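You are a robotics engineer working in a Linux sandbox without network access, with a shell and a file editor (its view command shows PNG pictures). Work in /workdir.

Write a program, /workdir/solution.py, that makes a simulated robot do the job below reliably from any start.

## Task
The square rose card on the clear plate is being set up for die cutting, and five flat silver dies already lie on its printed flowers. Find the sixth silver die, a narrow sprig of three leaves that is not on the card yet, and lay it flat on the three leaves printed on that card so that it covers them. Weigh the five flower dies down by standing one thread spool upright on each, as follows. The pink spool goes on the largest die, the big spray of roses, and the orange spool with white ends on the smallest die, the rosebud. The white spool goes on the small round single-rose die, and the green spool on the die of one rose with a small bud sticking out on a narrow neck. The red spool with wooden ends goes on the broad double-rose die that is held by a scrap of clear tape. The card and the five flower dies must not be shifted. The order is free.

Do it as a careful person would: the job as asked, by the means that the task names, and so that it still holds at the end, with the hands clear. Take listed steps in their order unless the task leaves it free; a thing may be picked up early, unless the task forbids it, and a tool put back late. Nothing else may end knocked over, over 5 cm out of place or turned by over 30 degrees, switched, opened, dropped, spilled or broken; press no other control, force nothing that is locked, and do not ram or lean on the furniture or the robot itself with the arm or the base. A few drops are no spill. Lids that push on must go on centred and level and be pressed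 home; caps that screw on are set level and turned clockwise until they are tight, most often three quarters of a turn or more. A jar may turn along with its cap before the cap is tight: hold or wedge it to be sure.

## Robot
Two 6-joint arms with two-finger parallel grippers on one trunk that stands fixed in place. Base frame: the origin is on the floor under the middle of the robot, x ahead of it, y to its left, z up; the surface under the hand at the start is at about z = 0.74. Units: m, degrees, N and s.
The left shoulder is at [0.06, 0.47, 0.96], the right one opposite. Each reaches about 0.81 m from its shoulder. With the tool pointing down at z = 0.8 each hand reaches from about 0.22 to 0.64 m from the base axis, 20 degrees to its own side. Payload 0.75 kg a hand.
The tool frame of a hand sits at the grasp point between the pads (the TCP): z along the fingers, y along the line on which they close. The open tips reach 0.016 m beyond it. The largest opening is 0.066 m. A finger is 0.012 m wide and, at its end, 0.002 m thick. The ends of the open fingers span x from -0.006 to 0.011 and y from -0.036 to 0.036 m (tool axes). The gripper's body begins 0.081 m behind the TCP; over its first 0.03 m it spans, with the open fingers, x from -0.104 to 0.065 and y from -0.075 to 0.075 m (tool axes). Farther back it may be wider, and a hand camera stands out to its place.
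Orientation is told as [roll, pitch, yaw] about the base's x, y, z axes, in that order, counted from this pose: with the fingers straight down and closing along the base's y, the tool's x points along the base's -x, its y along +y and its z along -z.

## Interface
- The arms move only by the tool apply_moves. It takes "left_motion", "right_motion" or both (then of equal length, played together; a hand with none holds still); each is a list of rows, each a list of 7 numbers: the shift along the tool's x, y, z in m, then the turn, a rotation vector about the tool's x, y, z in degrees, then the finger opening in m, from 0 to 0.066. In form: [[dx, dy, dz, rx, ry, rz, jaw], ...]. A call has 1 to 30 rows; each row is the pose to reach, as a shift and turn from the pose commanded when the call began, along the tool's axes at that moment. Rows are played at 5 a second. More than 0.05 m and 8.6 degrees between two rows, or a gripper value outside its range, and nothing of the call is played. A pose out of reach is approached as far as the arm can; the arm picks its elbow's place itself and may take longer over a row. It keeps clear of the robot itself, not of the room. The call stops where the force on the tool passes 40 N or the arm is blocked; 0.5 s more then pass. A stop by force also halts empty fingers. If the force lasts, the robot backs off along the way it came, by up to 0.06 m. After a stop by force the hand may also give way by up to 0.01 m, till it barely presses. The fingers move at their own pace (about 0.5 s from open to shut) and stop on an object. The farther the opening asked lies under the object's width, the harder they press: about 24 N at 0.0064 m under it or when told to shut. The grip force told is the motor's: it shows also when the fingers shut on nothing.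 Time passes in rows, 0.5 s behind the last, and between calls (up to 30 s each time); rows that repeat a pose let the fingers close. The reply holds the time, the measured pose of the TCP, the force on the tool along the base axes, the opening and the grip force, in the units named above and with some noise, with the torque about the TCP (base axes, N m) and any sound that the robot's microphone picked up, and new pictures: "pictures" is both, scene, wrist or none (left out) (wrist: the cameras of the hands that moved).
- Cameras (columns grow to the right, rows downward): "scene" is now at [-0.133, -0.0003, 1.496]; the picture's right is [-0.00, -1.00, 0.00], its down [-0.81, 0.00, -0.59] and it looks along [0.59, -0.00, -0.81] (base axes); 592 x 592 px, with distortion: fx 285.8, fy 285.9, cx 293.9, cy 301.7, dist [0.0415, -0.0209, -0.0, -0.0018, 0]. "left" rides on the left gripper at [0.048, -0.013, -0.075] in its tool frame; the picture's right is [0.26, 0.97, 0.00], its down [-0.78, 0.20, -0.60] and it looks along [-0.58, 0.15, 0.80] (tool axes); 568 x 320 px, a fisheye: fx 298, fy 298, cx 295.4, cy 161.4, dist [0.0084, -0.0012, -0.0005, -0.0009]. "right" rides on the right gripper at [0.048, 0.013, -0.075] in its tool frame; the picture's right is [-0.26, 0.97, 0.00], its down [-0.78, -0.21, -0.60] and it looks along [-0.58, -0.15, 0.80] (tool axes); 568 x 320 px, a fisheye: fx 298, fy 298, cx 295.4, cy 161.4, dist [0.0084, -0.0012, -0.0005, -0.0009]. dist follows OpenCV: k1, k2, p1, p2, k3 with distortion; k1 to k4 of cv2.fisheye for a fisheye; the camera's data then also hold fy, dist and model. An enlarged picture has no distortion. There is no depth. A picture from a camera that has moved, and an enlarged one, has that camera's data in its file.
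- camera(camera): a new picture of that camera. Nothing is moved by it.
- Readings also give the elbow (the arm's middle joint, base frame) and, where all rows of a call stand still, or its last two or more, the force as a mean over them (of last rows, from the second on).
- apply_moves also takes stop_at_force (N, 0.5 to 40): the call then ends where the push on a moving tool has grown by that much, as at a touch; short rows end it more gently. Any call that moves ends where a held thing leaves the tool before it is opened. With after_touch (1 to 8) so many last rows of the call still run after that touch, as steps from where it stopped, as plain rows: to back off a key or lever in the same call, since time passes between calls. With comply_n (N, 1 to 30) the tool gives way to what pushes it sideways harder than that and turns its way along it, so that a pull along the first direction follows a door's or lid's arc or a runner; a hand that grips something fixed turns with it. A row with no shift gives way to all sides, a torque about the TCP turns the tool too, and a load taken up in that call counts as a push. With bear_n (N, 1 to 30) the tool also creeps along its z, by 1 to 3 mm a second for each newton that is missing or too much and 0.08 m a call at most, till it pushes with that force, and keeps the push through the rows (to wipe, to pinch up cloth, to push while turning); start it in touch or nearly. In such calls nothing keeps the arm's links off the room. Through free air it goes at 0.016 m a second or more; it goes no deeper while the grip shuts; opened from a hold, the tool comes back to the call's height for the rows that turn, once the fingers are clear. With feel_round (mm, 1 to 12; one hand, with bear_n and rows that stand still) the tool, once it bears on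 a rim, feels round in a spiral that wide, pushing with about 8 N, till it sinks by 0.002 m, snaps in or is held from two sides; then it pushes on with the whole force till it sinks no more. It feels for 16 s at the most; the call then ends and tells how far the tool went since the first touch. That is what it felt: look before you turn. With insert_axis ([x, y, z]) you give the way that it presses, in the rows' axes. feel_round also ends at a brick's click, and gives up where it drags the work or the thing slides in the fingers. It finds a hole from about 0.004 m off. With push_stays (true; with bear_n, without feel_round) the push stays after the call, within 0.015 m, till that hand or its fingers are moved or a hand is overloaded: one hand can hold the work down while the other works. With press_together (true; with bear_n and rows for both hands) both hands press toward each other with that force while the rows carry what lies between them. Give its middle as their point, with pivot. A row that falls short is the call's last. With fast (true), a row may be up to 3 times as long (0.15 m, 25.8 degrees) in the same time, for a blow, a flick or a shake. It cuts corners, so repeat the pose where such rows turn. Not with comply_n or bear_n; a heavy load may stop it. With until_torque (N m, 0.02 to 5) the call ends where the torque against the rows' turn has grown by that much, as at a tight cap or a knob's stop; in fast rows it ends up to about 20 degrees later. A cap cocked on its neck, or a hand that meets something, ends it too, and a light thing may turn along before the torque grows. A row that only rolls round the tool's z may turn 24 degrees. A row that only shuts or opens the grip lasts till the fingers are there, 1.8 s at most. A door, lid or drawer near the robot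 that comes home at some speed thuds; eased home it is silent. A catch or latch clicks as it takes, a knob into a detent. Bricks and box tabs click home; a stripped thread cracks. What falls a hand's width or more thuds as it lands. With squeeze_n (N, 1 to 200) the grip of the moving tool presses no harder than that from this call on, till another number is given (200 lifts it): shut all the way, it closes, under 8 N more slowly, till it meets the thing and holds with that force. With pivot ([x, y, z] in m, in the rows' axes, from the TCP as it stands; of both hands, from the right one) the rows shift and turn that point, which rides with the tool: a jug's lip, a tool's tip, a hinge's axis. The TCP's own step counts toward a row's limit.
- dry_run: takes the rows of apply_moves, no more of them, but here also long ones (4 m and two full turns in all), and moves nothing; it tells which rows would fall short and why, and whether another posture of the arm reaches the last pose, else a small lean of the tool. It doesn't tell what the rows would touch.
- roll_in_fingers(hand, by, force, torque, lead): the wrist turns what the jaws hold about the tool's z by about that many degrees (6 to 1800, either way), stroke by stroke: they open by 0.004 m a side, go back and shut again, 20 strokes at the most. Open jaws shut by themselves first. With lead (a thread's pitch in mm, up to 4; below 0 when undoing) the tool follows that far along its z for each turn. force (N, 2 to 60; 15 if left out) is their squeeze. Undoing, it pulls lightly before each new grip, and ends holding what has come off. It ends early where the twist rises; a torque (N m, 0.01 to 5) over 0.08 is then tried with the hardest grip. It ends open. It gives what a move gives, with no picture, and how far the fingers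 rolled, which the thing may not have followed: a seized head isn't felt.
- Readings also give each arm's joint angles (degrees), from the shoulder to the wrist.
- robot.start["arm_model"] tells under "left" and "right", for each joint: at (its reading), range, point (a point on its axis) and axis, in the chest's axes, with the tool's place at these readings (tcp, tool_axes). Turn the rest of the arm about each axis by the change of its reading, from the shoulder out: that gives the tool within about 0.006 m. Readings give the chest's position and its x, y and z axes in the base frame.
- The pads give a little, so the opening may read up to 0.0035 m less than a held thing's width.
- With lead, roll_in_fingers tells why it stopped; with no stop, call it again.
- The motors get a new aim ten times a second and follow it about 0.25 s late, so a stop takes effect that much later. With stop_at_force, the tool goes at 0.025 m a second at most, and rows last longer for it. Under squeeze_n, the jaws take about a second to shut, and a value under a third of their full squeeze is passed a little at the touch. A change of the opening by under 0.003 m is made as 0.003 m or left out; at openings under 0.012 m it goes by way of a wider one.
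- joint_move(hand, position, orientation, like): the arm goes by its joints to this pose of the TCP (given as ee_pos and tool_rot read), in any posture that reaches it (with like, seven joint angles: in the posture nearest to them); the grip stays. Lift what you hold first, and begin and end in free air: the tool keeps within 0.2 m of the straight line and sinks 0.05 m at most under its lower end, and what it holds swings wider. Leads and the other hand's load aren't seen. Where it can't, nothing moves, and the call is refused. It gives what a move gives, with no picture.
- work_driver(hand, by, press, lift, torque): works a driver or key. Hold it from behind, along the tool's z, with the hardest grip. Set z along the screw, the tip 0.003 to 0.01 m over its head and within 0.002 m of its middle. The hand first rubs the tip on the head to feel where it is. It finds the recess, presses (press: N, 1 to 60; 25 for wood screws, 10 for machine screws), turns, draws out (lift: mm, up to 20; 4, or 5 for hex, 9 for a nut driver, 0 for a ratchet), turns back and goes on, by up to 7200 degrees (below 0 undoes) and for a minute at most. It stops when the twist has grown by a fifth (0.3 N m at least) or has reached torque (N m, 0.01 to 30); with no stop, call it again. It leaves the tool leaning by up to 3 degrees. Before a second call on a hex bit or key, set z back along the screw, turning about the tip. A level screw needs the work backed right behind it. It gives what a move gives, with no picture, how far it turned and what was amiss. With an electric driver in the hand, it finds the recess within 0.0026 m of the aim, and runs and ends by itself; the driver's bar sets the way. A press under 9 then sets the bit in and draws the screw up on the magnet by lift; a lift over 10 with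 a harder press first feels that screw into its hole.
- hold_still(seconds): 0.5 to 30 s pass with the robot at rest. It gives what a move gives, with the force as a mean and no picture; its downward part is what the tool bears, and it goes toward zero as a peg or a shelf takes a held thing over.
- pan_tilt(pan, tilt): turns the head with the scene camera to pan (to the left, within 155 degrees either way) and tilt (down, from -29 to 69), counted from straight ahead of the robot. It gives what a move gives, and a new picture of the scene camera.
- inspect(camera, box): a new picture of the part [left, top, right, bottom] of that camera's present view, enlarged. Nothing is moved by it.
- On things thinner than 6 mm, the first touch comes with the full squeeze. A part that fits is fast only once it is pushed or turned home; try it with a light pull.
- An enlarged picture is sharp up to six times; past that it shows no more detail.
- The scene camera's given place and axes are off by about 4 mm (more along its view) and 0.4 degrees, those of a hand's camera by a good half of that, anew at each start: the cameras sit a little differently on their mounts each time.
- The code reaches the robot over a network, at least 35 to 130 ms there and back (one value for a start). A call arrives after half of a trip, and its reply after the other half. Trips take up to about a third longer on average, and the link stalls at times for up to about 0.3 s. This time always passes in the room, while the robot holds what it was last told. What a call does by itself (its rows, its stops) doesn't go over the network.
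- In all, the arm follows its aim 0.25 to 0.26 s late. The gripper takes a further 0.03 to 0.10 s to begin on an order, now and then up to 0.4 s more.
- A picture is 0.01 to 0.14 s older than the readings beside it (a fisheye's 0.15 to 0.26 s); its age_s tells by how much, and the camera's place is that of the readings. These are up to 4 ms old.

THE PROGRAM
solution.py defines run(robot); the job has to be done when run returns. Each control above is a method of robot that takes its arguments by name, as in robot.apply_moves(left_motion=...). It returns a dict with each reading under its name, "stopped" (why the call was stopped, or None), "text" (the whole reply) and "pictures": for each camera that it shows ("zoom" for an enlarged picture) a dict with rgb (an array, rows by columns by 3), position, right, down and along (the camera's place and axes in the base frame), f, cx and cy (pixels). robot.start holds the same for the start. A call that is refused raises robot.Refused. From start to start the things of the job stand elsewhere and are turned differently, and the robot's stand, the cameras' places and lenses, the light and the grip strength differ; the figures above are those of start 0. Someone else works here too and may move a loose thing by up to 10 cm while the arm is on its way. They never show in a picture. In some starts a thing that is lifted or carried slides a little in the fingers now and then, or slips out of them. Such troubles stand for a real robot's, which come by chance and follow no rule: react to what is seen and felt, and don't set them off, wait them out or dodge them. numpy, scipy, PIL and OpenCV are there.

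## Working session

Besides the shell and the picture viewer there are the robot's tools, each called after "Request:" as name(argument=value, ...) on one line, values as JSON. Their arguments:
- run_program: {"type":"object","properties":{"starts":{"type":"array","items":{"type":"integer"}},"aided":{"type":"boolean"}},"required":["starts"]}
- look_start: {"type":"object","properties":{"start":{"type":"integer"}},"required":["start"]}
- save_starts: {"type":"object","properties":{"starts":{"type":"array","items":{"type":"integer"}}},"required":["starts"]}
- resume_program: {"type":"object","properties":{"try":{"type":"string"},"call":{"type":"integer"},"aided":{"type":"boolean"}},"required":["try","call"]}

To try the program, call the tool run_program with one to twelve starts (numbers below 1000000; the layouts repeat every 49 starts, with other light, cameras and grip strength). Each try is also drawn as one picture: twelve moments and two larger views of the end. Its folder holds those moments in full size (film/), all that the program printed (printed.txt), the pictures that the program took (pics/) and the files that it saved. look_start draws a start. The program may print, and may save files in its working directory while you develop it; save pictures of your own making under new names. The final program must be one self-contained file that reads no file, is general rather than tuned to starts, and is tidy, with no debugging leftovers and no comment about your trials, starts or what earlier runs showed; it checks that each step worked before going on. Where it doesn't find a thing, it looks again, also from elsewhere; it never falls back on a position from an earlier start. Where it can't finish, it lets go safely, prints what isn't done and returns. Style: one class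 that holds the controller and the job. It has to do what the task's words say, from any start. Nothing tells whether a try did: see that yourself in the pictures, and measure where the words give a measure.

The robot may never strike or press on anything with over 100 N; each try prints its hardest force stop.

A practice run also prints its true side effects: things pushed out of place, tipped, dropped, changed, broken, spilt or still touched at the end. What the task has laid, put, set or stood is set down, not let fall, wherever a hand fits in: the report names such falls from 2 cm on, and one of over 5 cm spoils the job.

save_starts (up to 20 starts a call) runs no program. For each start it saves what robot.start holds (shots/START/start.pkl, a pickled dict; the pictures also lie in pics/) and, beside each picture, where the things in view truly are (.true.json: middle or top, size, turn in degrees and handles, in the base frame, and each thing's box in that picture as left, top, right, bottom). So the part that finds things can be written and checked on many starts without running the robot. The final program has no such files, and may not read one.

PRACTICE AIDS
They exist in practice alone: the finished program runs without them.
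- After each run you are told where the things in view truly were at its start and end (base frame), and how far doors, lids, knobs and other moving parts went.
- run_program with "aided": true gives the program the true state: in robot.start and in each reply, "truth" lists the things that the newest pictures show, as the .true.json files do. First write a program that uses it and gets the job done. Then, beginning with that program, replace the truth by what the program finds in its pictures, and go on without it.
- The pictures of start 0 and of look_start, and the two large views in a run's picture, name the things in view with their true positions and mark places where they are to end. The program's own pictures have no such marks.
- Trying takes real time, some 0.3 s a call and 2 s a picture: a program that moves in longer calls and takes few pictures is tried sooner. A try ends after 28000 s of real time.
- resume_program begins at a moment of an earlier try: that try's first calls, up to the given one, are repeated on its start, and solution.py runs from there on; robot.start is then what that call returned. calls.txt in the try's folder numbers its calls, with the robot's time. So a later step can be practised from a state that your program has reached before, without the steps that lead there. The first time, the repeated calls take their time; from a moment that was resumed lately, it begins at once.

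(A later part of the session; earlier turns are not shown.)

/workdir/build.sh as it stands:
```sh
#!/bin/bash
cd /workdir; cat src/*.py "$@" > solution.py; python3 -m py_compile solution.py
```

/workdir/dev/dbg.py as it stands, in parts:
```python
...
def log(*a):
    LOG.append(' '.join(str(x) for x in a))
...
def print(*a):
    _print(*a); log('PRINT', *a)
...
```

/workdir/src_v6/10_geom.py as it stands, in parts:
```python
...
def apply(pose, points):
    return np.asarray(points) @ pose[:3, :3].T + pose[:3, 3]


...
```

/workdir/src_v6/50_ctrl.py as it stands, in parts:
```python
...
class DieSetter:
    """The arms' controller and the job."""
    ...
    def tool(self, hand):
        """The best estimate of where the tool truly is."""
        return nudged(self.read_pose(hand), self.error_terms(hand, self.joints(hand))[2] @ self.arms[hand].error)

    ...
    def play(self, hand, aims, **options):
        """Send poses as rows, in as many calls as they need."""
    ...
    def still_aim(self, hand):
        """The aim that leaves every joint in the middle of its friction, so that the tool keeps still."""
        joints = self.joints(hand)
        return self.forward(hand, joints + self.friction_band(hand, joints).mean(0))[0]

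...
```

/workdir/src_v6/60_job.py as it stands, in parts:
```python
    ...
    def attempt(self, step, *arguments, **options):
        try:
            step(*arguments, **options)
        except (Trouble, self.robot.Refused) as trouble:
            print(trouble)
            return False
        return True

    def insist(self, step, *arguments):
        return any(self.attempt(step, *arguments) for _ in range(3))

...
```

Request:
resume_program(try="072_start337", call=170, aided=true)

```text
start 337: the program ran to its end; ended at 221 s after 2 calls; force stops 0; side effects: none; picture: runs/075_start337/film.png
truly, at the start (base frame, m): leaf trio die middle [0.521, -0.301, 0.837], turned -90.0 degrees; leaves printed on the pink topper top [0.525, -0.106, 0.746], turned -92.0 degrees; thread spool middle [0.325, 0.094, 0.762], turned 11.0 degrees; rose spray die middle [0.47, -0.029, 0.746], turned -92.0 degrees; thread spool middle [0.335, -0.2, 0.762], turned 96.0 degrees; rose and bud die middle [0.444, -0.088, 0.746], turned -92.0 degrees; thread spool middle [0.295, 0.018, 0.762], turned 35.0 degrees; double rose die middle [0.528, -0.007, 0.746], turned -92.0 degrees; thread spool middle [0.42, 0.196, 0.762], turned 26.0 degrees; single rose die middle [0.54, -0.064, 0.746], turned -92.0 degrees; thread spool middle [0.329, -0.088, 0.762], turned -143.0 degrees; rosebud die middle [0.492, -0.098, 0.746], turned -92.0 degrees; lamp head middle [0.627, 0.113, 1.196], turned to -0.0 degrees (shut 0.0, open 60.0); brown non-stick liner middle [0.474, -0.016, 0.74], turned -90.0 degrees; scored cutting plate middle [0.468, -0.049, 0.744], turned -91.0 degrees; pink rose topper card middle [0.489, -0.049, 0.746], turned -92.0 degrees
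truly, at the end (base frame, m): leaf trio die middle [0.524, -0.106, 0.746], turned -93.0 degrees; leaves printed on the pink topper top [0.525, -0.106, 0.746], turned -92.0 degrees; thread spool middle [0.325, 0.094, 0.762], turned 11.0 degrees; rose spray die middle [0.47, -0.029, 0.746], turned -92.0 degrees; thread spool middle [0.335, -0.2, 0.762], turned 96.0 degrees; rose and bud die middle [0.444, -0.088, 0.746], turned -92.0 degrees; thread spool middle [0.528, -0.009, 0.768], turned 92.0 degrees; double rose die middle [0.528, -0.007, 0.746], turned -92.0 degrees; thread spool middle [0.539, -0.064, 0.768], turned -50.0 degrees; thread spool middle [0.496, -0.093, 0.768], turned -159.0 degrees; rosebud die middle [0.494, -0.097, 0.746], turned -93.0 degrees; pink rose topper card middle [0.489, -0.049, 0.746], turned -92.0 degrees; scored cutting plate middle [0.468, -0.049, 0.744], turned -91.0 degrees; pink silicone mat middle [0.508, -0.038, 0.741], turned -90.0 degrees; brown non-stick liner middle [0.474, -0.016, 0.74], turned -90.0 degrees; bead jar middle [0.52, -0.3, 0.786], turned -90.0 degrees
truly, parts that move: lamp head turns from 0 (shut) to 60 (open) degrees: -0 at the start, -0 to -0 on the way, -0 at the end
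{'name': 'thread spool', 'centre': [0.496, -0.093, 0.768], 'size': [0.028, 0.028, 0.043], 'yaw': -159.0, 'tilt': 0, 'foot_top_z': [0.747, 0.79]}
{'name': 'rosebud die', 'centre': [0.494, -0.097, 0.746], 'size': [0.032, 0.028, 0.001], 'yaw': -93.0, 'tilt': 0, 'foot_top_z': [0.746, 0.747]}
{'name': 'thread spool', 'centre': [0.496, -0.093, 0.768], 'size': [0.028, 0.028, 0.043], 'yaw': -159.0, 'tilt': 0, 'foot_top_z': [0.747, 0.79]}
{'name': 'rosebud die', 'centre': [0.494, -0.097, 0.746], 'size': [0.032, 0.028, 0.001], 'yaw': -93.0, 'tilt': 0, 'foot_top_z': [0.746, 0.747]}
{'name': 'thread spool', 'centre': [0.496, -0.093, 0.768], 'size': [0.028, 0.028, 0.043], 'yaw': -159.0, 'tilt': 0, 'foot_top_z': [0.747, 0.79]}
{'name': 'rosebud die', 'centre': [0.494, -0.097, 0.746], 'size': [0.032, 0.028, 0.001], 'yaw': -93.0, 'tilt': 0, 'foot_top_z': [0.746, 0.747]}
```

```bash
cd /workdir && cat > solution.py <<'E'
def show(r):
    print(r["t"], r["right_ee_pos"], r["right_tool_rot"], r["right_opening"], r["right_wrist_force"], r["right_joint angles"],
          [(t["centre"], t["tilt"]) for t in r.get("truth") or [] if "rosebud" in t["name"] or ("spool" in t["name"] and abs(t["centre"][0]-0.493)<0.01)])
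def run(robot):
    show(robot.start)
    show(robot.camera(camera="right"))
    show(robot.apply_moves(right_motion=[[0,0,0,0,0,0,0.0]]*1))
    show(robot.apply_moves(right_motion=[[0,0,0,0,0,0,0.038]]*4))
    show(robot.apply_moves(right_motion=[[0,0,0,0,0,0,0.038]]*4))
E
```

```text
(no output)
```

Request:
resume_program(try="072_start337", call=169, aided=true)

```text
start 337: the program crashed; ended at 219 s after 1 calls; force stops 0; side effects: thread spool is still touched; picture: runs/076_start337/film.png
truly, at the start (base frame, m): leaf trio die middle [0.521, -0.301, 0.837], turned -90.0 degrees; leaves printed on the pink topper top [0.525, -0.106, 0.746], turned -92.0 degrees; thread spool middle [0.325, 0.094, 0.762], turned 11.0 degrees; rose spray die middle [0.47, -0.029, 0.746], turned -92.0 degrees; thread spool middle [0.335, -0.2, 0.762], turned 96.0 degrees; rose and bud die middle [0.444, -0.088, 0.746], turned -92.0 degrees; thread spool middle [0.295, 0.018, 0.762], turned 35.0 degrees; double rose die middle [0.528, -0.007, 0.746], turned -92.0 degrees; thread spool middle [0.42, 0.196, 0.762], turned 26.0 degrees; single rose die middle [0.54, -0.064, 0.746], turned -92.0 degrees; thread spool middle [0.329, -0.088, 0.762], turned -143.0 degrees; rosebud die middle [0.492, -0.098, 0.746], turned -92.0 degrees; lamp head middle [0.627, 0.113, 1.196], turned to -0.0 degrees (shut 0.0, open 60.0); brown non-stick liner middle [0.474, -0.016, 0.74], turned -90.0 degrees; scored cutting plate middle [0.468, -0.049, 0.744], turned -91.0 degrees; pink rose topper card middle [0.489, -0.049, 0.746], turned -92.0 degrees
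truly, at the end (base frame, m): leaf trio die middle [0.524, -0.106, 0.746], turned -93.0 degrees; leaves printed on the pink topper top [0.525, -0.106, 0.746], turned -92.0 degrees; thread spool middle [0.325, 0.094, 0.762], turned 11.0 degrees; rose spray die middle [0.47, -0.029, 0.746], turned -92.0 degrees; thread spool middle [0.335, -0.2, 0.762], turned 96.0 degrees; rose and bud die middle [0.444, -0.088, 0.746], turned -92.0 degrees; thread spool middle [0.528, -0.009, 0.768], turned 92.0 degrees; double rose die middle [0.528, -0.007, 0.746], turned -92.0 degrees; thread spool middle [0.539, -0.064, 0.768], turned -50.0 degrees; thread spool middle [0.491, -0.095, 0.771], turned -158.0 degrees; rosebud die middle [0.492, -0.098, 0.746], turned -92.0 degrees; pink rose topper card middle [0.489, -0.049, 0.746], turned -92.0 degrees; scored cutting plate middle [0.468, -0.049, 0.744], turned -91.0 degrees; pink silicone mat middle [0.508, -0.038, 0.741], turned -90.0 degrees; brown non-stick liner middle [0.474, -0.016, 0.74], turned -90.0 degrees; bead jar middle [0.52, -0.3, 0.786], turned -90.0 degrees
truly, parts that move: lamp head turns from 0 (shut) to 60 (open) degrees: -0 at the start, -0 to -0 on the way, -0 at the end
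219.4 [0.4938, -0.0959, 0.7873] [3.2, -15.2, 37.5] 0.0226 [-14.9, -14.0, 3.9] [39.9, 46.1, 0.0, 72.8, 3.6, 45.8, -0.3] [([0.491, -0.095, 0.771], 0), ([0.492, -0.098, 0.746], 0)]
Traceback (most recent call last):
  File "solution.py", line 6, in run
    show(robot.camera(camera="right"))
    ~~~~^^^^^^^^^^^^^^^^^^^^^^^^^^^^^^
  File "solution.py", line 2, in show
    print(r["t"], r["right_ee_pos"], r["right_tool_rot"], r["right_opening"], r["right_wrist_force"], r["right_joint angles"],
          ~^^^^^
KeyError: 't'
```

```bash
cd /workdir && cat > solution.py <<'E'
def show(r):
    print(r["t"], r["right_ee_pos"], r["right_tool_rot"], r["right_opening"], r["right_grasp_force"], r["right_wrist_force"], r["right_joint angles"],
          [(t["centre"], t["tilt"]) for t in r.get("truth") or [] if "rosebud" in t["name"] or ("spool" in t["name"] and abs(t["centre"][0]-0.493)<0.01)])
def run(robot):
    show(robot.start)
    show(robot.apply_moves(right_motion=[[0,0,0,0,0,0,0.038]]*4))
    show(robot.apply_moves(right_motion=[[0,0,0,0,0,0,0.038]]*4))
E
```

```text
(no output)
```

Request:
resume_program(try="072_start337", call=169, aided=true)

```text
start 337: the program ran to its end; ended at 222 s after 2 calls; force stops 0; side effects: none; picture: runs/077_start337/film.png
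truly, at the start (base frame, m): leaf trio die middle [0.521, -0.301, 0.837], turned -90.0 degrees; leaves printed on the pink topper top [0.525, -0.106, 0.746], turned -92.0 degrees; thread spool middle [0.325, 0.094, 0.762], turned 11.0 degrees; rose spray die middle [0.47, -0.029, 0.746], turned -92.0 degrees; thread spool middle [0.335, -0.2, 0.762], turned 96.0 degrees; rose and bud die middle [0.444, -0.088, 0.746], turned -92.0 degrees; thread spool middle [0.295, 0.018, 0.762], turned 35.0 degrees; double rose die middle [0.528, -0.007, 0.746], turned -92.0 degrees; thread spool middle [0.42, 0.196, 0.762], turned 26.0 degrees; single rose die middle [0.54, -0.064, 0.746], turned -92.0 degrees; thread spool middle [0.329, -0.088, 0.762], turned -143.0 degrees; rosebud die middle [0.492, -0.098, 0.746], turned -92.0 degrees; lamp head middle [0.627, 0.113, 1.196], turned to -0.0 degrees (shut 0.0, open 60.0); brown non-stick liner middle [0.474, -0.016, 0.74], turned -90.0 degrees; scored cutting plate middle [0.468, -0.049, 0.744], turned -91.0 degrees; pink rose topper card middle [0.489, -0.049, 0.746], turned -92.0 degrees
truly, at the end (base frame, m): leaf trio die middle [0.524, -0.106, 0.746], turned -93.0 degrees; leaves printed on the pink topper top [0.525, -0.106, 0.746], turned -92.0 degrees; thread spool middle [0.325, 0.094, 0.762], turned 11.0 degrees; rose spray die middle [0.47, -0.029, 0.746], turned -92.0 degrees; thread spool middle [0.335, -0.2, 0.762], turned 96.0 degrees; rose and bud die middle [0.444, -0.088, 0.746], turned -92.0 degrees; thread spool middle [0.528, -0.009, 0.768], turned 92.0 degrees; double rose die middle [0.528, -0.007, 0.746], turned -92.0 degrees; thread spool middle [0.539, -0.064, 0.768], turned -50.0 degrees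; thread spool middle [0.496, -0.093, 0.768], turned -159.0 degrees; rosebud die middle [0.494, -0.097, 0.746], turned -93.0 degrees; pink rose topper card middle [0.489, -0.049, 0.746], turned -92.0 degrees; scored cutting plate middle [0.468, -0.049, 0.744], turned -91.0 degrees; pink silicone mat middle [0.508, -0.038, 0.741], turned -90.0 degrees; brown non-stick liner middle [0.474, -0.016, 0.74], turned -90.0 degrees; bead jar middle [0.52, -0.3, 0.786], turned -90.0 degrees
truly, parts that move: lamp head turns from 0 (shut) to 60 (open) degrees: -0 at the start, -0 to -0 on the way, -0 at the end
219.4 [0.4938, -0.0959, 0.7873] [3.2, -15.2, 37.5] 0.0226 17.2 [-14.9, -14.0, 3.9] [39.9, 46.1, 0.0, 72.8, 3.6, 45.8, -0.3] [([0.491, -0.095, 0.771], 0), ([0.492, -0.098, 0.746], 0)]
220.9 [0.4952, -0.0938, 0.7876] [3.4, -15.8, 37.4] 0.0378 0.0 [-3.9, -2.6, 2.4] [39.9, 46.2, 0.0, 72.8, 3.8, 45.2, -0.3] [([0.496, -0.093, 0.768], 0), ([0.494, -0.097, 0.746], 0)]
222.3 [0.4951, -0.0938, 0.7874] [3.4, -15.8, 37.4] 0.0378 0.1 [-7.1, -5.6, 2.8] [39.9, 46.2, 0.0, 72.8, 3.8, 45.2, -0.3] [([0.496, -0.093, 0.768], 0), ([0.494, -0.097, 0.746], 0)]
```

```bash
cd /workdir && cat > solution.py <<'E'
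def show(r):
    print(r["t"], r["right_ee_pos"], r["right_tool_rot"], r["right_opening"], r["right_grasp_force"], r["right_wrist_force"], r["right_joint angles"],
          [(t["centre"], t["tilt"]) for t in r.get("truth") or [] if "rosebud" in t["name"] or ("spool" in t["name"] and abs(t["centre"][0]-0.493)<0.01)])
def run(robot):
    show(robot.start)
    for _ in range(3): show(robot.apply_moves(right_motion=[[0,0,0,0,0,0,0.0]]*2))
    show(robot.apply_moves(right_motion=[[0,0,0,0,0,0,0.038]]*4))
    show(robot.apply_moves(right_motion=[[0,0,0,0,0,0,0.038]]*4))
E
```

```text
(no output)
```

Request:
resume_program(try="072_start337", call=169, aided=true)

```text
start 337: the program ran to its end; ended at 225 s after 5 calls; force stops 0; side effects: none; picture: runs/078_start337/film.png
truly, at the start (base frame, m): leaf trio die middle [0.521, -0.301, 0.837], turned -90.0 degrees; leaves printed on the pink topper top [0.525, -0.106, 0.746], turned -92.0 degrees; thread spool middle [0.325, 0.094, 0.762], turned 11.0 degrees; rose spray die middle [0.47, -0.029, 0.746], turned -92.0 degrees; thread spool middle [0.335, -0.2, 0.762], turned 96.0 degrees; rose and bud die middle [0.444, -0.088, 0.746], turned -92.0 degrees; thread spool middle [0.295, 0.018, 0.762], turned 35.0 degrees; double rose die middle [0.528, -0.007, 0.746], turned -92.0 degrees; thread spool middle [0.42, 0.196, 0.762], turned 26.0 degrees; single rose die middle [0.54, -0.064, 0.746], turned -92.0 degrees; thread spool middle [0.329, -0.088, 0.762], turned -143.0 degrees; rosebud die middle [0.492, -0.098, 0.746], turned -92.0 degrees; lamp head middle [0.627, 0.113, 1.196], turned to -0.0 degrees (shut 0.0, open 60.0); brown non-stick liner middle [0.474, -0.016, 0.74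], turned -90.0 degrees; scored cutting plate middle [0.468, -0.049, 0.744], turned -91.0 degrees; pink rose topper card middle [0.489, -0.049, 0.746], turned -92.0 degrees
truly, at the end (base frame, m): leaf trio die middle [0.524, -0.106, 0.746], turned -93.0 degrees; leaves printed on the pink topper top [0.525, -0.106, 0.746], turned -92.0 degrees; thread spool middle [0.325, 0.094, 0.762], turned 11.0 degrees; rose spray die middle [0.47, -0.029, 0.746], turned -92.0 degrees; thread spool middle [0.335, -0.2, 0.762], turned 96.0 degrees; rose and bud die middle [0.444, -0.088, 0.746], turned -92.0 degrees; thread spool middle [0.528, -0.009, 0.768], turned 92.0 degrees; double rose die middle [0.528, -0.007, 0.746], turned -92.0 degrees; thread spool middle [0.539, -0.064, 0.768], turned -50.0 degrees; single rose die middle [0.54, -0.064, 0.746], turned -92.0 degrees; thread spool middle [0.493, -0.093, 0.768], turned -157.0 degrees; rosebud die middle [0.492, -0.098, 0.746], turned -92.0 degrees; pink rose topper card middle [0.489, -0.049, 0.746], turned -92.0 degrees; scored cutting plate middle [0.468, -0.049, 0.744], turned -91.0 degrees; pink silicone mat middle [0.508, -0.038, 0.741], turned -90.0 degrees; brown non-stick liner middle [0.474, -0.016, 0.74], turned -90.0 degrees
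truly, parts that move: lamp head turns from 0 (shut) to 60 (open) degrees: -0 at the start, -0 to -0 on the way, -0 at the end
219.4 [0.4938, -0.0959, 0.7873] [3.2, -15.2, 37.5] 0.0226 17.2 [-14.9, -14.0, 3.9] [39.9, 46.1, 0.0, 72.8, 3.6, 45.8, -0.3] [([0.491, -0.095, 0.771], 0), ([0.492, -0.098, 0.746], 0)]
220.3 [0.494, -0.0956, 0.7874] [3.2, -15.3, 37.5] 0.0226 17.3 [-14.9, -13.0, 3.3] [39.9, 46.2, 0.0, 72.8, 3.6, 45.8, -0.3] [([0.491, -0.094, 0.771], 0), ([0.492, -0.098, 0.746], 0)]
221.3 [0.4941, -0.0954, 0.7875] [3.2, -15.3, 37.5] 0.0226 17.3 [-14.2, -12.4, 3.6] [39.9, 46.2, 0.0, 72.7, 3.6, 45.8, -0.3] [([0.492, -0.094, 0.771], 0), ([0.492, -0.098, 0.746], 0)]
222.2 [0.494, -0.0951, 0.7878] [3.2, -15.3, 37.5] 0.0226 16.8 [-12.6, -10.8, 3.5] [39.9, 46.2, 0.0, 72.7, 3.6, 45.8, -0.3] [([0.492, -0.094, 0.772], 0), ([0.492, -0.098, 0.746], 0)]
223.8 [0.4941, -0.0938, 0.7877] [3.3, -15.5, 37.4] 0.0378 0.1 [-3.3, -2.3, 2.1] [40.0, 46.2, 0.0, 72.6, 3.6, 45.6, -0.1] [([0.493, -0.093, 0.768], 0), ([0.492, -0.098, 0.746], 0)]
225.2 [0.494, -0.0938, 0.7875] [3.3, -15.5, 37.4] 0.0378 0.0 [-6.8, -5.9, 2.7] [40.0, 46.2, 0.0, 72.6, 3.6, 45.6, -0.1] [([0.493, -0.093, 0.768], 0), ([0.492, -0.098, 0.746], 0)]
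```

```bash
cd /workdir && cat > solution.py <<'E'
def show(r):
    print(r["t"], r["right_ee_pos"], r["right_tool_rot"], r["right_opening"], r["right_grasp_force"], r["right_wrist_force"], r["right_moment"], r["right_joint angles"], r["stopped"],
          [(t["centre"], t["tilt"]) for t in r.get("truth") or [] if "rosebud" in t["name"] or ("spool" in t["name"] and abs(t["centre"][0]-0.493)<0.01)])
def run(robot):
    show(robot.start)
    for n in (10, 5, 2, 1): show(robot.apply_moves(right_motion=[[0,0,0,0,0,0,0.0]]*2, squeeze_n=n))
    show(robot.apply_moves(right_motion=[[0,0,0,0,0,0,0.038]]*4))
    show(robot.apply_moves(right_motion=[[0,0,0,0,0,0,0.038]]*4))
E
grep -n "def release" -A6 src_v*/60_job.py src_v*/55_look.py src_v*/50_ctrl.py 2>/dev/null | head -60
```

```text
src_v2/60_job.py:47:    def release(self, hand, opening):
src_v2/60_job.py-48-        self.arms[hand].taken_at = None
src_v2/60_job.py-49-        self.grip(hand, opening)
src_v2/60_job.py-50-
src_v2/60_job.py-51-    def put_back(self, hand):
src_v2/60_job.py-52-        """Set down what the hand still holds where it was taken."""
src_v2/60_job.py-53-        place = self.arms[hand].taken_at
--
src_v3/60_job.py:48:    def release(self, hand, opening):
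src_v3/60_job.py-49-        arm = self.arms[hand]
src_v3/60_job.py-50-        arm.taken_at, arm.opening = None, float(opening)
src_v3/60_job.py-51-        self.play(hand, [arm.command] * 4)
src_v3/60_job.py-52-
src_v3/60_job.py-53-    def put_back(self, hand):
src_v3/60_job.py-54-        """Set down what the hand still holds where it was taken."""
--
src_v4/60_job.py:48:    def release(self, hand, opening):
src_v4/60_job.py-49-        arm = self.arms[hand]
src_v4/60_job.py-50-        arm.taken_at, arm.opening = None, float(opening)
src_v4/60_job.py-51-        self.play(hand, [arm.command] * 4)
src_v4/60_job.py-52-
src_v4/60_job.py-53-    def put_back(self, hand):
src_v4/60_job.py-54-        """Set down what the hand still holds where it was taken."""
--
src_v5/60_job.py:48:    def release(self, hand, opening):
src_v5/60_job.py-49-        arm = self.arms[hand]
src_v5/60_job.py-50-        arm.taken_at, arm.opening = None, float(opening)
src_v5/60_job.py-51-        self.play(hand, [arm.command] * 4)
src_v5/60_job.py-52-
src_v5/60_job.py-53-    def put_back(self, hand):
src_v5/60_job.py-54-        """Set down what the hand still holds where it was taken."""
--
src_v6/60_job.py:51:    def release(self, hand, opening):
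src_v6/60_job.py-52-        arm = self.arms[hand]
src_v6/60_job.py-53-        arm.taken_at, arm.opening = None, float(opening)
src_v6/60_job.py-54-        self.play(hand, [arm.command] * 4)
src_v6/60_job.py-55-
src_v6/60_job.py-56-    def put_back(self, hand):
src_v6/60_job.py-57-        """Set down what the hand still holds where it was taken, and let go."""
```

Request:
resume_program(try="072_start337", call=169, aided=true)

```text
start 337: the program ran to its end; ended at 226 s after 6 calls; force stops 0; side effects: none; picture: runs/079_start337/film.png
truly, at the start (base frame, m): leaf trio die middle [0.521, -0.301, 0.837], turned -90.0 degrees; leaves printed on the pink topper top [0.525, -0.106, 0.746], turned -92.0 degrees; thread spool middle [0.325, 0.094, 0.762], turned 11.0 degrees; rose spray die middle [0.47, -0.029, 0.746], turned -92.0 degrees; thread spool middle [0.335, -0.2, 0.762], turned 96.0 degrees; rose and bud die middle [0.444, -0.088, 0.746], turned -92.0 degrees; thread spool middle [0.295, 0.018, 0.762], turned 35.0 degrees; double rose die middle [0.528, -0.007, 0.746], turned -92.0 degrees; thread spool middle [0.42, 0.196, 0.762], turned 26.0 degrees; single rose die middle [0.54, -0.064, 0.746], turned -92.0 degrees; thread spool middle [0.329, -0.088, 0.762], turned -143.0 degrees; rosebud die middle [0.492, -0.098, 0.746], turned -92.0 degrees; lamp head middle [0.627, 0.113, 1.196], turned to -0.0 degrees (shut 0.0, open 60.0); brown non-stick liner middle [0.474, -0.016, 0.74], turned -90.0 degrees; scored cutting plate middle [0.468, -0.049, 0.744], turned -91.0 degrees; pink rose topper card middle [0.489, -0.049, 0.746], turned -92.0 degrees
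truly, at the end (base frame, m): leaf trio die middle [0.524, -0.106, 0.746], turned -93.0 degrees; leaves printed on the pink topper top [0.525, -0.106, 0.746], turned -92.0 degrees; thread spool middle [0.325, 0.094, 0.762], turned 11.0 degrees; rose spray die middle [0.47, -0.029, 0.746], turned -92.0 degrees; thread spool middle [0.335, -0.2, 0.762], turned 96.0 degrees; rose and bud die middle [0.444, -0.088, 0.746], turned -92.0 degrees; thread spool middle [0.528, -0.009, 0.768], turned 92.0 degrees; double rose die middle [0.528, -0.007, 0.746], turned -92.0 degrees; thread spool middle [0.539, -0.064, 0.768], turned -50.0 degrees; thread spool middle [0.493, -0.092, 0.768], turned -158.0 degrees; rosebud die middle [0.492, -0.097, 0.746], turned -92.0 degrees; pink rose topper card middle [0.489, -0.049, 0.746], turned -92.0 degrees; scored cutting plate middle [0.468, -0.049, 0.744], turned -91.0 degrees; pink silicone mat middle [0.508, -0.038, 0.741], turned -90.0 degrees; brown non-stick liner middle [0.474, -0.016, 0.74], turned -90.0 degrees; bead jar middle [0.52, -0.3, 0.786], turned -90.0 degrees
truly, parts that move: lamp head turns from 0 (shut) to 60 (open) degrees: -0 at the start, -0 to -0 on the way, -0 at the end
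219.4 [0.4938, -0.0959, 0.7873] [3.2, -15.2, 37.5] 0.0226 17.2 [-14.9, -14.0, 3.9] [0.0, 0.02, 0.01] [39.9, 46.1, 0.0, 72.8, 3.6, 45.8, -0.3] None [([0.491, -0.095, 0.771], 0), ([0.492, -0.098, 0.746], 0)]
220.3 [0.4952, -0.0938, 0.7876] [3.4, -15.8, 37.4] 0.023 9.1 [-4.0, -2.7, 2.4] [0.12, -0.22, 0.02] [39.9, 46.2, 0.0, 72.8, 3.8, 45.2, -0.3] None [([0.493, -0.093, 0.772], 1), ([0.492, -0.098, 0.746], 0)]
221.3 [0.4941, -0.0945, 0.7874] [3.3, -15.5, 37.3] 0.023 6.1 [-11.6, -10.7, 1.7] [0.27, -0.26, -0.04] [39.9, 46.2, 0.0, 72.8, 3.7, 45.5, -0.1] None [([0.492, -0.093, 0.771], 1), ([0.492, -0.098, 0.746], 0)]
222.2 [0.494, -0.0941, 0.7875] [3.5, -15.5, 37.3] 0.0234 3.6 [-9.1, -6.4, 2.3] [0.02, -0.16, 0.02] [39.9, 46.2, 0.0, 72.7, 3.9, 45.6, -0.2] None [([0.492, -0.093, 0.771], 2), ([0.492, -0.098, 0.746], 0)]
223.2 [0.4949, -0.0939, 0.7872] [3.3, -15.7, 37.4] 0.0234 3.2 [1.8, 1.8, 3.1] [-0.21, 0.35, -0.04] [39.9, 46.2, 0.0, 72.7, 3.7, 45.3, -0.2] None [([0.492, -0.092, 0.771], 2), ([0.492, -0.098, 0.746], 0)]
224.8 [0.4946, -0.0937, 0.787] [3.5, -15.7, 37.3] 0.0382 0.0 [-3.3, -2.2, 3.4] [-0.03, -0.05, 0.02] [39.9, 46.3, 0.0, 72.7, 3.9, 45.3, -0.2] None [([0.493, -0.092, 0.768], 0), ([0.492, -0.097, 0.746], 0)]
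226.1 [0.4946, -0.0937, 0.7869] [3.5, -15.7, 37.3] 0.0382 0.1 [-2.5, -3.2, 2.5] [-0.06, -0.05, 0.03] [39.9, 46.3, 0.0, 72.7, 3.9, 45.3, -0.2] None [([0.493, -0.092, 0.768], 0), ([0.492, -0.097, 0.746], 0)]
```

```bash
cd /workdir && cat > dev/rel.py <<'E'

MODES = "ABCD"
STATE = dict(mode="A")
def _near(reply, key, xy):
    c = [np.array(t["centre"]) for t in reply.get("truth") or [] if key in t["name"] and "centre" in t and "leaf" not in t["name"]]
    return min(c, key=lambda p: norm(p[:2] - xy[:2])) if c else np.full(3, np.nan)
def _release(self, hand, opening):
    arm, mode = self.arms[hand], STATE["mode"]
    tip = lambda: apply(self.tool(hand), SPOOL_HOLD)
    p0 = tip(); dname = SPOOLS[STATE["name"]][0] + " die"
    d0 = _near(self.readings, dname, p0)
    if mode == "B": self.play(hand, [self.still_aim(hand)] * 2)
    if mode == "C": self.play(hand, [arm.command] * 2, squeeze_n=10)
    if mode == "D": self.play(hand, [self.still_aim(hand)] * 2, squeeze_n=10)
    p1 = tip(); s1 = _near(self.readings, "spool", p0)
    arm.taken_at, arm.opening = None, float(opening)
    self.play(hand, [arm.command] * 4)
    p2 = tip(); s2 = _near(self.readings, "spool", p0); d2 = _near(self.readings, dname, p0)
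    log("REL", mode, STATE["name"], hand, *np.round(np.r_[p1 - p0, p2 - p1, s2 - s1, (d2 - d0)[:2]] * 1000, 1))
DieSetter.release = _release
def _job(self):
    self.insist(self.find_card)
    for k, name in enumerate(SPOOLS):
        for j in range(len(MODES)):
            self.insist(self.survey) if j == 0 or name not in self.spools else None
            STATE.update(mode=MODES[(j + k) % len(MODES)], name=name)
            if not self.attempt(self.stand_spool, name):
                all(self.insist(self.put_back, hand) for hand in HANDS); self.insist(self.survey)
DieSetter.run = _job
E
cat > dev/relsum.py <<'E'
import sys, numpy as np
rows = [l.split() for d in sys.argv[1:] for l in open(d + '/log.txt') if l.startswith('REL')]
for m in sorted({r[1] for r in rows}):
    a = np.array([r[4:] for r in rows if r[1] == m], float); n = lambda v: np.linalg.norm(v, axis=1)
    q = lambda v: ' '.join('%.1f' % x for x in np.nanpercentile(v, [50, 80, 95, 100]))
    print(m, len(a), '| pre xy', q(n(a[:, :2])), 'z', '%.1f..%.1f' % (a[:, 2].min(), a[:, 2].max()), '| rel xy', q(n(a[:, 3:5])), '| spool xy', q(n(a[:, 6:8])), 'fall', q(-a[:, 8]), '| dies', sorted(np.round(n(a[:, 9:11])[n(a[:, 9:11]) > 0], 1).tolist()))
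E
./build.sh dev/dbg.py dev/rel.py && python -c "import ast;ast.parse(open('solution.py').read())"
```

```text
(no output)
```

Request:
run_program(starts=[337,302,240,294,305,322], aided=true)

```text
start 337: the program ran to its end; ended at 571 s after 490 calls; force stops 0; side effects: none; picture: runs/080_start337/film.png
truly, at the start (base frame, m): leaf trio die middle [0.521, -0.301, 0.837], turned -90.0 degrees; leaves printed on the pink topper top [0.525, -0.106, 0.746], turned -92.0 degrees; thread spool middle [0.325, 0.094, 0.762], turned 11.0 degrees; rose spray die middle [0.47, -0.029, 0.746], turned -92.0 degrees; thread spool middle [0.335, -0.2, 0.762], turned 96.0 degrees; rose and bud die middle [0.444, -0.088, 0.746], turned -92.0 degrees; thread spool middle [0.295, 0.018, 0.762], turned 35.0 degrees; double rose die middle [0.528, -0.007, 0.746], turned -92.0 degrees; thread spool middle [0.42, 0.196, 0.762], turned 26.0 degrees; single rose die middle [0.54, -0.064, 0.746], turned -92.0 degrees; thread spool middle [0.329, -0.088, 0.762], turned -143.0 degrees; rosebud die middle [0.492, -0.098, 0.746], turned -92.0 degrees; lamp head middle [0.627, 0.113, 1.196], turned to -0.0 degrees (shut 0.0, open 60.0); brown non-stick liner middle [0.474, -0.016, 0.74], turned -90.0 degrees; scored cutting plate middle [0.468, -0.049, 0.744], turned -91.0 degrees; pink rose topper card middle [0.489, -0.049, 0.746], turned -92.0 degrees
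truly, at the end (base frame, m): leaf trio die middle [0.521, -0.301, 0.837], turned -90.0 degrees; leaves printed on the pink topper top [0.525, -0.106, 0.746], turned -92.0 degrees; thread spool middle [0.466, -0.028, 0.768], turned -67.0 degrees; rose spray die middle [0.469, -0.029, 0.746], turned -92.0 degrees; thread spool middle [0.442, -0.091, 0.768], turned 77.0 degrees; rose and bud die middle [0.444, -0.089, 0.746], turned -92.0 degrees; thread spool middle [0.527, -0.006, 0.768], turned 92.0 degrees; double rose die middle [0.528, -0.003, 0.746], turned -92.0 degrees; thread spool middle [0.539, -0.063, 0.768], turned -50.0 degrees; single rose die middle [0.54, -0.065, 0.746], turned -92.0 degrees; thread spool middle [0.491, -0.093, 0.768], turned -156.0 degrees; rosebud die middle [0.492, -0.099, 0.746], turned -92.0 degrees; scored cutting plate middle [0.468, -0.049, 0.744], turned -91.0 degrees; pink rose topper card middle [0.489, -0.049, 0.746], turned -92.0 degrees; brown non-stick liner middle [0.474, -0.016, 0.74], turned -90.0 degrees; pink silicone mat middle [0.508, -0.038, 0.741], turned -90.0 degrees
truly, parts that move: lamp head turns from 0 (shut) to 60 (open) degrees: -0 at the start, -0 to -0 on the way, -0 at the end

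start 302: the program ran to its end; ended at 583 s after 510 calls; force stops 0; side effects: none; picture: runs/080_start302/film.png
truly, at the start (base frame, m): leaf trio die middle [0.571, -0.201, 0.837], turned -90.0 degrees; leaves printed on the pink topper top [0.575, -0.006, 0.746], turned -92.0 degrees; thread spool middle [0.364, 0.29, 0.762], turned 24.0 degrees; rose spray die middle [0.52, 0.071, 0.746], turned -92.0 degrees; thread spool middle [0.364, -0.053, 0.762], turned -93.0 degrees; rose and bud die middle [0.494, 0.012, 0.746], turned -92.0 degrees; thread spool middle [0.358, 0.125, 0.762], turned -124.0 degrees; double rose die middle [0.578, 0.093, 0.746], turned -92.0 degrees; thread spool middle [0.425, 0.296, 0.762], turned -142.0 degrees; single rose die middle [0.59, 0.036, 0.746], turned -92.0 degrees; thread spool middle [0.352, 0.052, 0.762], turned -78.0 degrees; rosebud die middle [0.542, 0.002, 0.746], turned -92.0 degrees; brown non-stick liner middle [0.524, 0.084, 0.74], turned -90.0 degrees; scored cutting plate middle [0.518, 0.051, 0.744], turned -91.0 degrees; pink rose topper card middle [0.539, 0.051, 0.746], turned -92.0 degrees; pink silicone mat middle [0.558, 0.063, 0.741], turned -90.0 degrees
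truly, at the end (base frame, m): leaf trio die middle [0.571, -0.201, 0.837], turned -90.0 degrees; thread spool middle [0.516, 0.074, 0.768], turned 65.0 degrees; rose spray die middle [0.518, 0.071, 0.746], turned -92.0 degrees; thread spool middle [0.493, 0.006, 0.768], turned -60.0 degrees; rose and bud die middle [0.493, 0.01, 0.746], turned -92.0 degrees; thread spool middle [0.576, 0.093, 0.768], turned -71.0 degrees; double rose die middle [0.577, 0.094, 0.746], turned -92.0 degrees; thread spool middle [0.59, 0.037, 0.768], turned -75.0 degrees; single rose die middle [0.585, 0.04, 0.746], turned -92.0 degrees; thread spool middle [0.542, 0.004, 0.768], turned -113.0 degrees; rosebud die middle [0.54, 0.0, 0.746], turned -92.0 degrees; scored cutting plate middle [0.518, 0.051, 0.744], turned -91.0 degrees; pink rose topper card middle [0.539, 0.051, 0.746], turned -92.0 degrees; brown non-stick liner middle [0.524, 0.084, 0.74], turned -90.0 degrees; pink silicone mat middle [0.558, 0.063, 0.741], turned -90.0 degrees; low-tack tape piece middle [0.593, 0.11, 0.746], turned -90.0 degrees
truly, parts that move: lamp switch turns from -9 (shut) to 9 (open) degrees: 9 at the start, 9 to 9 on the way, 9 at the end

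start 240: the program ran to its end; ended at 561 s after 501 calls; force stops 0; side effects: none; picture: runs/080_start240/film.png
truly, at the start (base frame, m): leaf trio die middle [0.521, -0.201, 0.837], turned -90.0 degrees; leaves printed on the pink topper top [0.525, -0.006, 0.746], turned -92.0 degrees; thread spool middle [0.318, 0.298, 0.762], turned -80.0 degrees; rose spray die middle [0.47, 0.071, 0.746], turned -92.0 degrees; thread spool middle [0.305, -0.129, 0.762], turned 34.0 degrees; rose and bud die middle [0.444, 0.012, 0.746], turned -92.0 degrees; thread spool middle [0.331, 0.142, 0.762], turned 108.0 degrees; double rose die middle [0.528, 0.093, 0.746], turned -92.0 degrees; thread spool middle [0.45, 0.293, 0.762], turned 34.0 degrees; single rose die middle [0.54, 0.036, 0.746], turned -92.0 degrees; thread spool middle [0.311, -0.024, 0.762], turned 37.0 degrees; rosebud die middle [0.492, 0.002, 0.746], turned -92.0 degrees; lamp head middle [0.627, 0.213, 1.196], turned to -0.0 degrees (shut 0.0, open 60.0); brown non-stick liner middle [0.474, 0.084, 0.74], turned -90.0 degrees; scored cutting plate middle [0.468, 0.051, 0.744], turned -91.0 degrees; pink rose topper card middle [0.489, 0.051, 0.746], turned -92.0 degrees
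truly, at the end (base frame, m): leaf trio die middle [0.521, -0.201, 0.837], turned -90.0 degrees; thread spool middle [0.467, 0.072, 0.768], turned -110.0 degrees; rose spray die middle [0.47, 0.071, 0.746], turned -92.0 degrees; thread spool middle [0.443, 0.008, 0.768], turned -29.0 degrees; rose and bud die middle [0.444, 0.011, 0.746], turned -92.0 degrees; thread spool middle [0.529, 0.092, 0.768], turned 129.0 degrees; double rose die middle [0.529, 0.095, 0.746], turned -93.0 degrees; thread spool middle [0.541, 0.036, 0.768], turned 67.0 degrees; single rose die middle [0.539, 0.035, 0.746], turned -92.0 degrees; thread spool middle [0.492, 0.006, 0.768], turned 83.0 degrees; rosebud die middle [0.488, 0.002, 0.746], turned -92.0 degrees; scored cutting plate middle [0.468, 0.051, 0.744], turned -91.0 degrees; pink rose topper card middle [0.489, 0.051, 0.746], turned -92.0 degrees; brown non-stick liner middle [0.474, 0.084, 0.74], turned -90.0 degrees; pink silicone mat middle [0.508, 0.062, 0.741], turned -90.0 degrees; low-tack tape piece middle [0.545, 0.111, 0.746], turned -91.0 degrees
truly, parts that move: lamp head turns from 0 (shut) to 60 (open) degrees: -0 at the start, -0 to -0 on the way, -0 at the end; lamp switch turns from -9 (shut) to 9 (open) degrees: 9 at the start, 9 to 9 on the way, 9 at the end

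start 294: the program ran to its end; ended at 605 s after 500 calls; force stops 0; side effects: none; picture: runs/080_start294/film.png
truly, at the start (base frame, m): leaf trio die middle [0.521, -0.251, 0.837], turned -90.0 degrees; leaves printed on the pink topper top [0.525, -0.056, 0.746], turned -92.0 degrees; thread spool middle [0.334, 0.247, 0.762], turned 1.0 degrees; rose spray die middle [0.47, 0.021, 0.746], turned -92.0 degrees; thread spool middle [0.329, -0.163, 0.762], turned -43.0 degrees; rose and bud die middle [0.444, -0.038, 0.746], turned -92.0 degrees; thread spool middle [0.329, 0.17, 0.762], turned 46.0 degrees; double rose die middle [0.528, 0.043, 0.746], turned -92.0 degrees; thread spool middle [0.403, 0.25, 0.762], turned 99.0 degrees; single rose die middle [0.54, -0.014, 0.746], turned -92.0 degrees; thread spool middle [0.296, -0.067, 0.762], turned 156.0 degrees; rosebud die middle [0.492, -0.048, 0.746], turned -92.0 degrees; lamp head middle [0.627, 0.163, 1.196], turned to -0.0 degrees (shut 0.0, open 60.0); brown non-stick liner middle [0.474, 0.034, 0.74], turned -90.0 degrees; scored cutting plate middle [0.468, 0.001, 0.744], turned -91.0 degrees; pink rose topper card middle [0.489, 0.001, 0.746], turned -92.0 degrees
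truly, at the end (base frame, m): leaf trio die middle [0.521, -0.251, 0.837], turned -90.0 degrees; leaves printed on the pink topper top [0.525, -0.056, 0.746], turned -92.0 degrees; thread spool middle [0.467, 0.021, 0.768], turned 43.0 degrees; rose spray die middle [0.469, 0.022, 0.746], turned -92.0 degrees; thread spool middle [0.443, -0.042, 0.768], turned -62.0 degrees; rose and bud die middle [0.444, -0.039, 0.746], turned -92.0 degrees; thread spool middle [0.527, 0.043, 0.768], turned 99.0 degrees; double rose die middle [0.525, 0.047, 0.746], turned -92.0 degrees; thread spool middle [0.539, -0.013, 0.768], turned 25.0 degrees; single rose die middle [0.54, -0.015, 0.746], turned -92.0 degrees; thread spool middle [0.49, -0.044, 0.768], turned 121.0 degrees; rosebud die middle [0.49, -0.049, 0.746], turned -92.0 degrees; scored cutting plate middle [0.468, 0.001, 0.744], turned -91.0 degrees; pink rose topper card middle [0.489, 0.001, 0.746], turned -92.0 degrees; brown non-stick liner middle [0.474, 0.034, 0.74], turned -90.0 degrees; pink silicone mat middle [0.508, 0.013, 0.741], turned -90.0 degrees
truly, parts that move: lamp head turns from 0 (shut) to 60 (open) degrees: -0 at the start, -0 to -0 on the way, -0 at the end; lamp switch turns from -9 (shut) to 9 (open) degrees: 9 at the start, 9 to 9 on the way, 9 at the end

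start 305: the program ran to its end; ended at 573 s after 497 calls; force stops 0; side effects: none; picture: runs/080_start305/film.png
truly, at the start (base frame, m): leaf trio die middle [0.471, -0.201, 0.837], turned -90.0 degrees; leaves printed on the pink topper top [0.475, -0.006, 0.746], turned -92.0 degrees; thread spool middle [0.245, 0.265, 0.762], turned -38.0 degrees; rose spray die middle [0.42, 0.071, 0.746], turned -92.0 degrees; thread spool middle [0.262, -0.062, 0.762], turned -84.0 degrees; rose and bud die middle [0.394, 0.012, 0.746], turned -92.0 degrees; thread spool middle [0.247, 0.197, 0.762], turned 6.0 degrees; double rose die middle [0.478, 0.093, 0.746], turned -92.0 degrees; thread spool middle [0.317, 0.298, 0.762], turned 60.0 degrees; single rose die middle [0.49, 0.036, 0.746], turned -92.0 degrees; thread spool middle [0.256, 0.049, 0.762], turned 134.0 degrees; rosebud die middle [0.442, 0.002, 0.746], turned -92.0 degrees; lamp head middle [0.577, 0.213, 1.196], turned to -0.0 degrees (shut 0.0, open 60.0); brown non-stick liner middle [0.424, 0.084, 0.74], turned -90.0 degrees; scored cutting plate middle [0.418, 0.051, 0.744], turned -91.0 degrees; pink rose topper card middle [0.439, 0.051, 0.746], turned -92.0 degrees
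truly, at the end (base frame, m): leaf trio die middle [0.471, -0.201, 0.837], turned -90.0 degrees; thread spool middle [0.416, 0.072, 0.768], turned 82.0 degrees; rose spray die middle [0.419, 0.072, 0.746], turned -92.0 degrees; thread spool middle [0.393, 0.009, 0.768], turned -49.0 degrees; rose and bud die middle [0.394, 0.012, 0.746], turned -92.0 degrees; thread spool middle [0.479, 0.092, 0.768], turned 82.0 degrees; double rose die middle [0.479, 0.094, 0.746], turned -91.0 degrees; thread spool middle [0.489, 0.037, 0.768], turned 123.0 degrees; single rose die middle [0.487, 0.038, 0.746], turned -92.0 degrees; thread spool middle [0.439, 0.006, 0.768], turned 86.0 degrees; rosebud die middle [0.441, 0.002, 0.746], turned -92.0 degrees; scored cutting plate middle [0.418, 0.051, 0.744], turned -91.0 degrees; pink rose topper card middle [0.439, 0.051, 0.746], turned -92.0 degrees; brown non-stick liner middle [0.424, 0.084, 0.74], turned -90.0 degrees; pink silicone mat middle [0.458, 0.063, 0.741], turned -90.0 degrees; low-tack tape piece middle [0.495, 0.11, 0.746], turned -88.0 degrees
truly, parts that move: lamp head turns from 0 (shut) to 60 (open) degrees: -0 at the start, -0 to -0 on the way, -0 at the end

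start 322: the program ran to its end; ended at 590 s after 512 calls; force stops 0; side effects: none; picture: runs/080_start322/film.png
truly, at the start (base frame, m): leaf trio die middle [0.571, -0.301, 0.837], turned -90.0 degrees; leaves printed on the pink topper top [0.575, -0.106, 0.746], turned -92.0 degrees; thread spool middle [0.366, 0.103, 0.762], turned 68.0 degrees; rose spray die middle [0.52, -0.029, 0.746], turned -92.0 degrees; thread spool middle [0.387, -0.183, 0.762], turned 9.0 degrees; rose and bud die middle [0.494, -0.088, 0.746], turned -92.0 degrees; thread spool middle [0.375, 0.038, 0.762], turned -5.0 degrees; double rose die middle [0.578, -0.007, 0.746], turned -92.0 degrees; thread spool middle [0.49, 0.15, 0.762], turned -116.0 degrees; single rose die middle [0.59, -0.064, 0.746], turned -92.0 degrees; thread spool middle [0.38, -0.123, 0.762], turned 138.0 degrees; rosebud die middle [0.542, -0.098, 0.746], turned -92.0 degrees; bead jar lid middle [0.57, -0.3, 0.829], turned -90.0 degrees; bead jar middle [0.57, -0.3, 0.786], turned -90.0 degrees; brown non-stick liner middle [0.524, -0.016, 0.74], turned -90.0 degrees; scored cutting plate middle [0.518, -0.049, 0.744], turned -91.0 degrees
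truly, at the end (base frame, m): leaf trio die middle [0.571, -0.301, 0.837], turned -90.0 degrees; leaves printed on the pink topper top [0.575, -0.106, 0.746], turned -92.0 degrees; thread spool middle [0.517, -0.028, 0.768], turned 51.0 degrees; rose spray die middle [0.52, -0.029, 0.746], turned -91.0 degrees; thread spool middle [0.495, -0.09, 0.768], turned -1.0 degrees; rose and bud die middle [0.494, -0.089, 0.746], turned -92.0 degrees; thread spool middle [0.577, -0.008, 0.768], turned 55.0 degrees; double rose die middle [0.575, -0.002, 0.746], turned -92.0 degrees; thread spool middle [0.588, -0.064, 0.768], turned 165.0 degrees; single rose die middle [0.589, -0.066, 0.746], turned -92.0 degrees; thread spool middle [0.543, -0.095, 0.768], turned 111.0 degrees; rosebud die middle [0.538, -0.092, 0.746], turned -91.0 degrees; scored cutting plate middle [0.518, -0.049, 0.744], turned -91.0 degrees; pink rose topper card middle [0.539, -0.049, 0.746], turned -92.0 degrees; brown non-stick liner middle [0.524, -0.016, 0.74], turned -90.0 degrees; pink silicone mat middle [0.558, -0.038, 0.741], turned -90.0 degrees
```

```bash
cd /workdir && python dev/relsum.py runs/080_*; grep -h REL runs/080_*/log.txt | awk '{d=sqrt($8*$8+$9*$9); if (d>1.0 || $14!=0 || $15!=0) print}' | sort | head -50; grep -h PRINT runs/080_*/log.txt | sort | uniq -c
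```

```text
A 30 | pre xy 0.0 0.0 0.0 0.0 z 0.0..0.0 | rel xy 0.8 1.4 1.8 2.3 | spool xy 1.0 1.1 2.2 4.0 fall 3.0 3.0 4.5 6.0 | dies [1.0]
B 30 | pre xy 0.4 0.7 1.0 1.4 z -0.5..2.4 | rel xy 0.4 0.8 1.3 1.6 | spool xy 0.5 1.4 2.6 3.2 fall 3.0 3.0 4.5 6.0 | dies [1.0]
C 30 | pre xy 0.8 1.1 1.4 2.6 z -1.0..0.9 | rel xy 0.5 1.0 1.6 2.2 | spool xy 1.0 1.0 2.0 3.6 fall 2.5 3.0 4.0 4.0 | dies [1.0]
D 30 | pre xy 0.5 1.1 1.4 1.8 z -2.1..2.6 | rel xy 0.4 0.7 1.0 1.1 | spool xy 1.0 1.1 2.6 3.6 fall 3.0 4.0 4.5 5.0 | dies [1.0, 1.0, 2.8]
REL A green left 0.0 0.0 0.0 1.2 -1.3 0.8 0.0 0.0 -1.0 0.0 0.0
REL A green right 0.0 0.0 0.0 1.7 0.7 1.0 0.0 0.0 -3.0 0.0 0.0
REL A orange right 0.0 0.0 0.0 0.4 0.2 0.2 2.0 -1.0 -5.0 1.0 0.0
REL A orange right 0.0 0.0 0.0 1.3 0.6 0.4 -1.0 1.0 -3.0 0.0 0.0
REL A orange right 0.0 0.0 0.0 1.6 0.1 0.5 -1.0 0.0 -3.0 0.0 0.0
REL A pink left 0.0 0.0 0.0 -0.7 0.9 -0.1 0.0 0.0 -3.0 0.0 0.0
REL A pink left 0.0 0.0 0.0 0.7 -1.7 0.4 0.0 0.0 -3.0 0.0 0.0
REL A pink left 0.0 0.0 0.0 1.0 -1.0 0.3 0.0 0.0 -3.0 0.0 0.0
REL A red left 0.0 0.0 0.0 0.7 1.0 0.3 0.0 -1.0 -2.0 0.0 0.0
REL A red left 0.0 0.0 0.0 0.9 -0.7 -0.0 0.0 0.0 -3.0 0.0 0.0
REL A red left 0.0 0.0 0.0 2.1 -1.0 0.8 -1.0 -2.0 -3.0 0.0 0.0
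REL B green right 0.4 -0.4 -0.2 0.2 1.0 0.1 0.0 0.0 -2.0 0.0 0.0
REL B orange right 0.1 -0.1 1.2 0.1 0.2 0.2 1.0 0.0 -6.0 1.0 0.0
REL B pink left -0.6 -0.4 0.1 1.0 -0.2 0.5 1.0 0.0 -2.0 0.0 0.0
REL B red left 0.2 -0.5 -0.4 -0.7 1.4 -0.1 -1.0 -2.0 -3.0 0.0 0.0
REL B red left 0.4 -0.5 2.4 1.4 -0.2 0.1 1.0 2.0 -5.0 0.0 0.0
REL B white right -0.2 -0.2 -0.0 -0.6 -1.1 -1.2 -1.0 -1.0 -3.0 0.0 0.0
REL C green right 0.9 0.4 -1.0 -0.6 -1.1 -0.8 0.0 0.0 -1.0 0.0 0.0
REL C orange left 0.5 -0.9 0.5 1.1 0.7 -0.2 -1.0 -1.0 -2.0 0.0 0.0
REL C orange right 1.2 1.0 0.4 -0.5 2.1 -0.0 2.0 0.0 -4.0 1.0 0.0
REL C pink left 0.1 -0.1 0.0 -1.0 0.6 -0.4 -1.0 0.0 -2.0 0.0 0.0
REL C red left -0.1 -0.4 0.2 -0.5 -1.0 0.2 0.0 0.0 -3.0 0.0 0.0
REL C red left 0.2 -0.2 0.1 1.7 -0.5 1.3 0.0 -1.0 -3.0 0.0 0.0
REL C red left 0.6 -0.4 0.6 -0.1 -1.0 -0.1 -1.0 -1.0 -2.0 0.0 0.0
REL D orange right -0.6 -1.7 -2.1 -0.3 0.2 -0.1 0.0 0.0 0.0 0.0 1.0
REL D orange right 0.3 -0.4 0.1 -0.6 0.7 -0.1 -2.0 1.0 -4.0 -2.0 2.0
REL D red left 0.3 0.7 0.1 0.7 -0.9 0.4 -1.0 -2.0 -2.0 0.0 0.0
REL D white left 0.7 -0.6 1.6 0.2 -0.3 0.1 -1.0 0.0 -4.0 -1.0 0.0
REL D white right -0.1 0.0 0.1 -1.0 -0.4 -0.2 0.0 0.0 0.0 0.0 0.0
```

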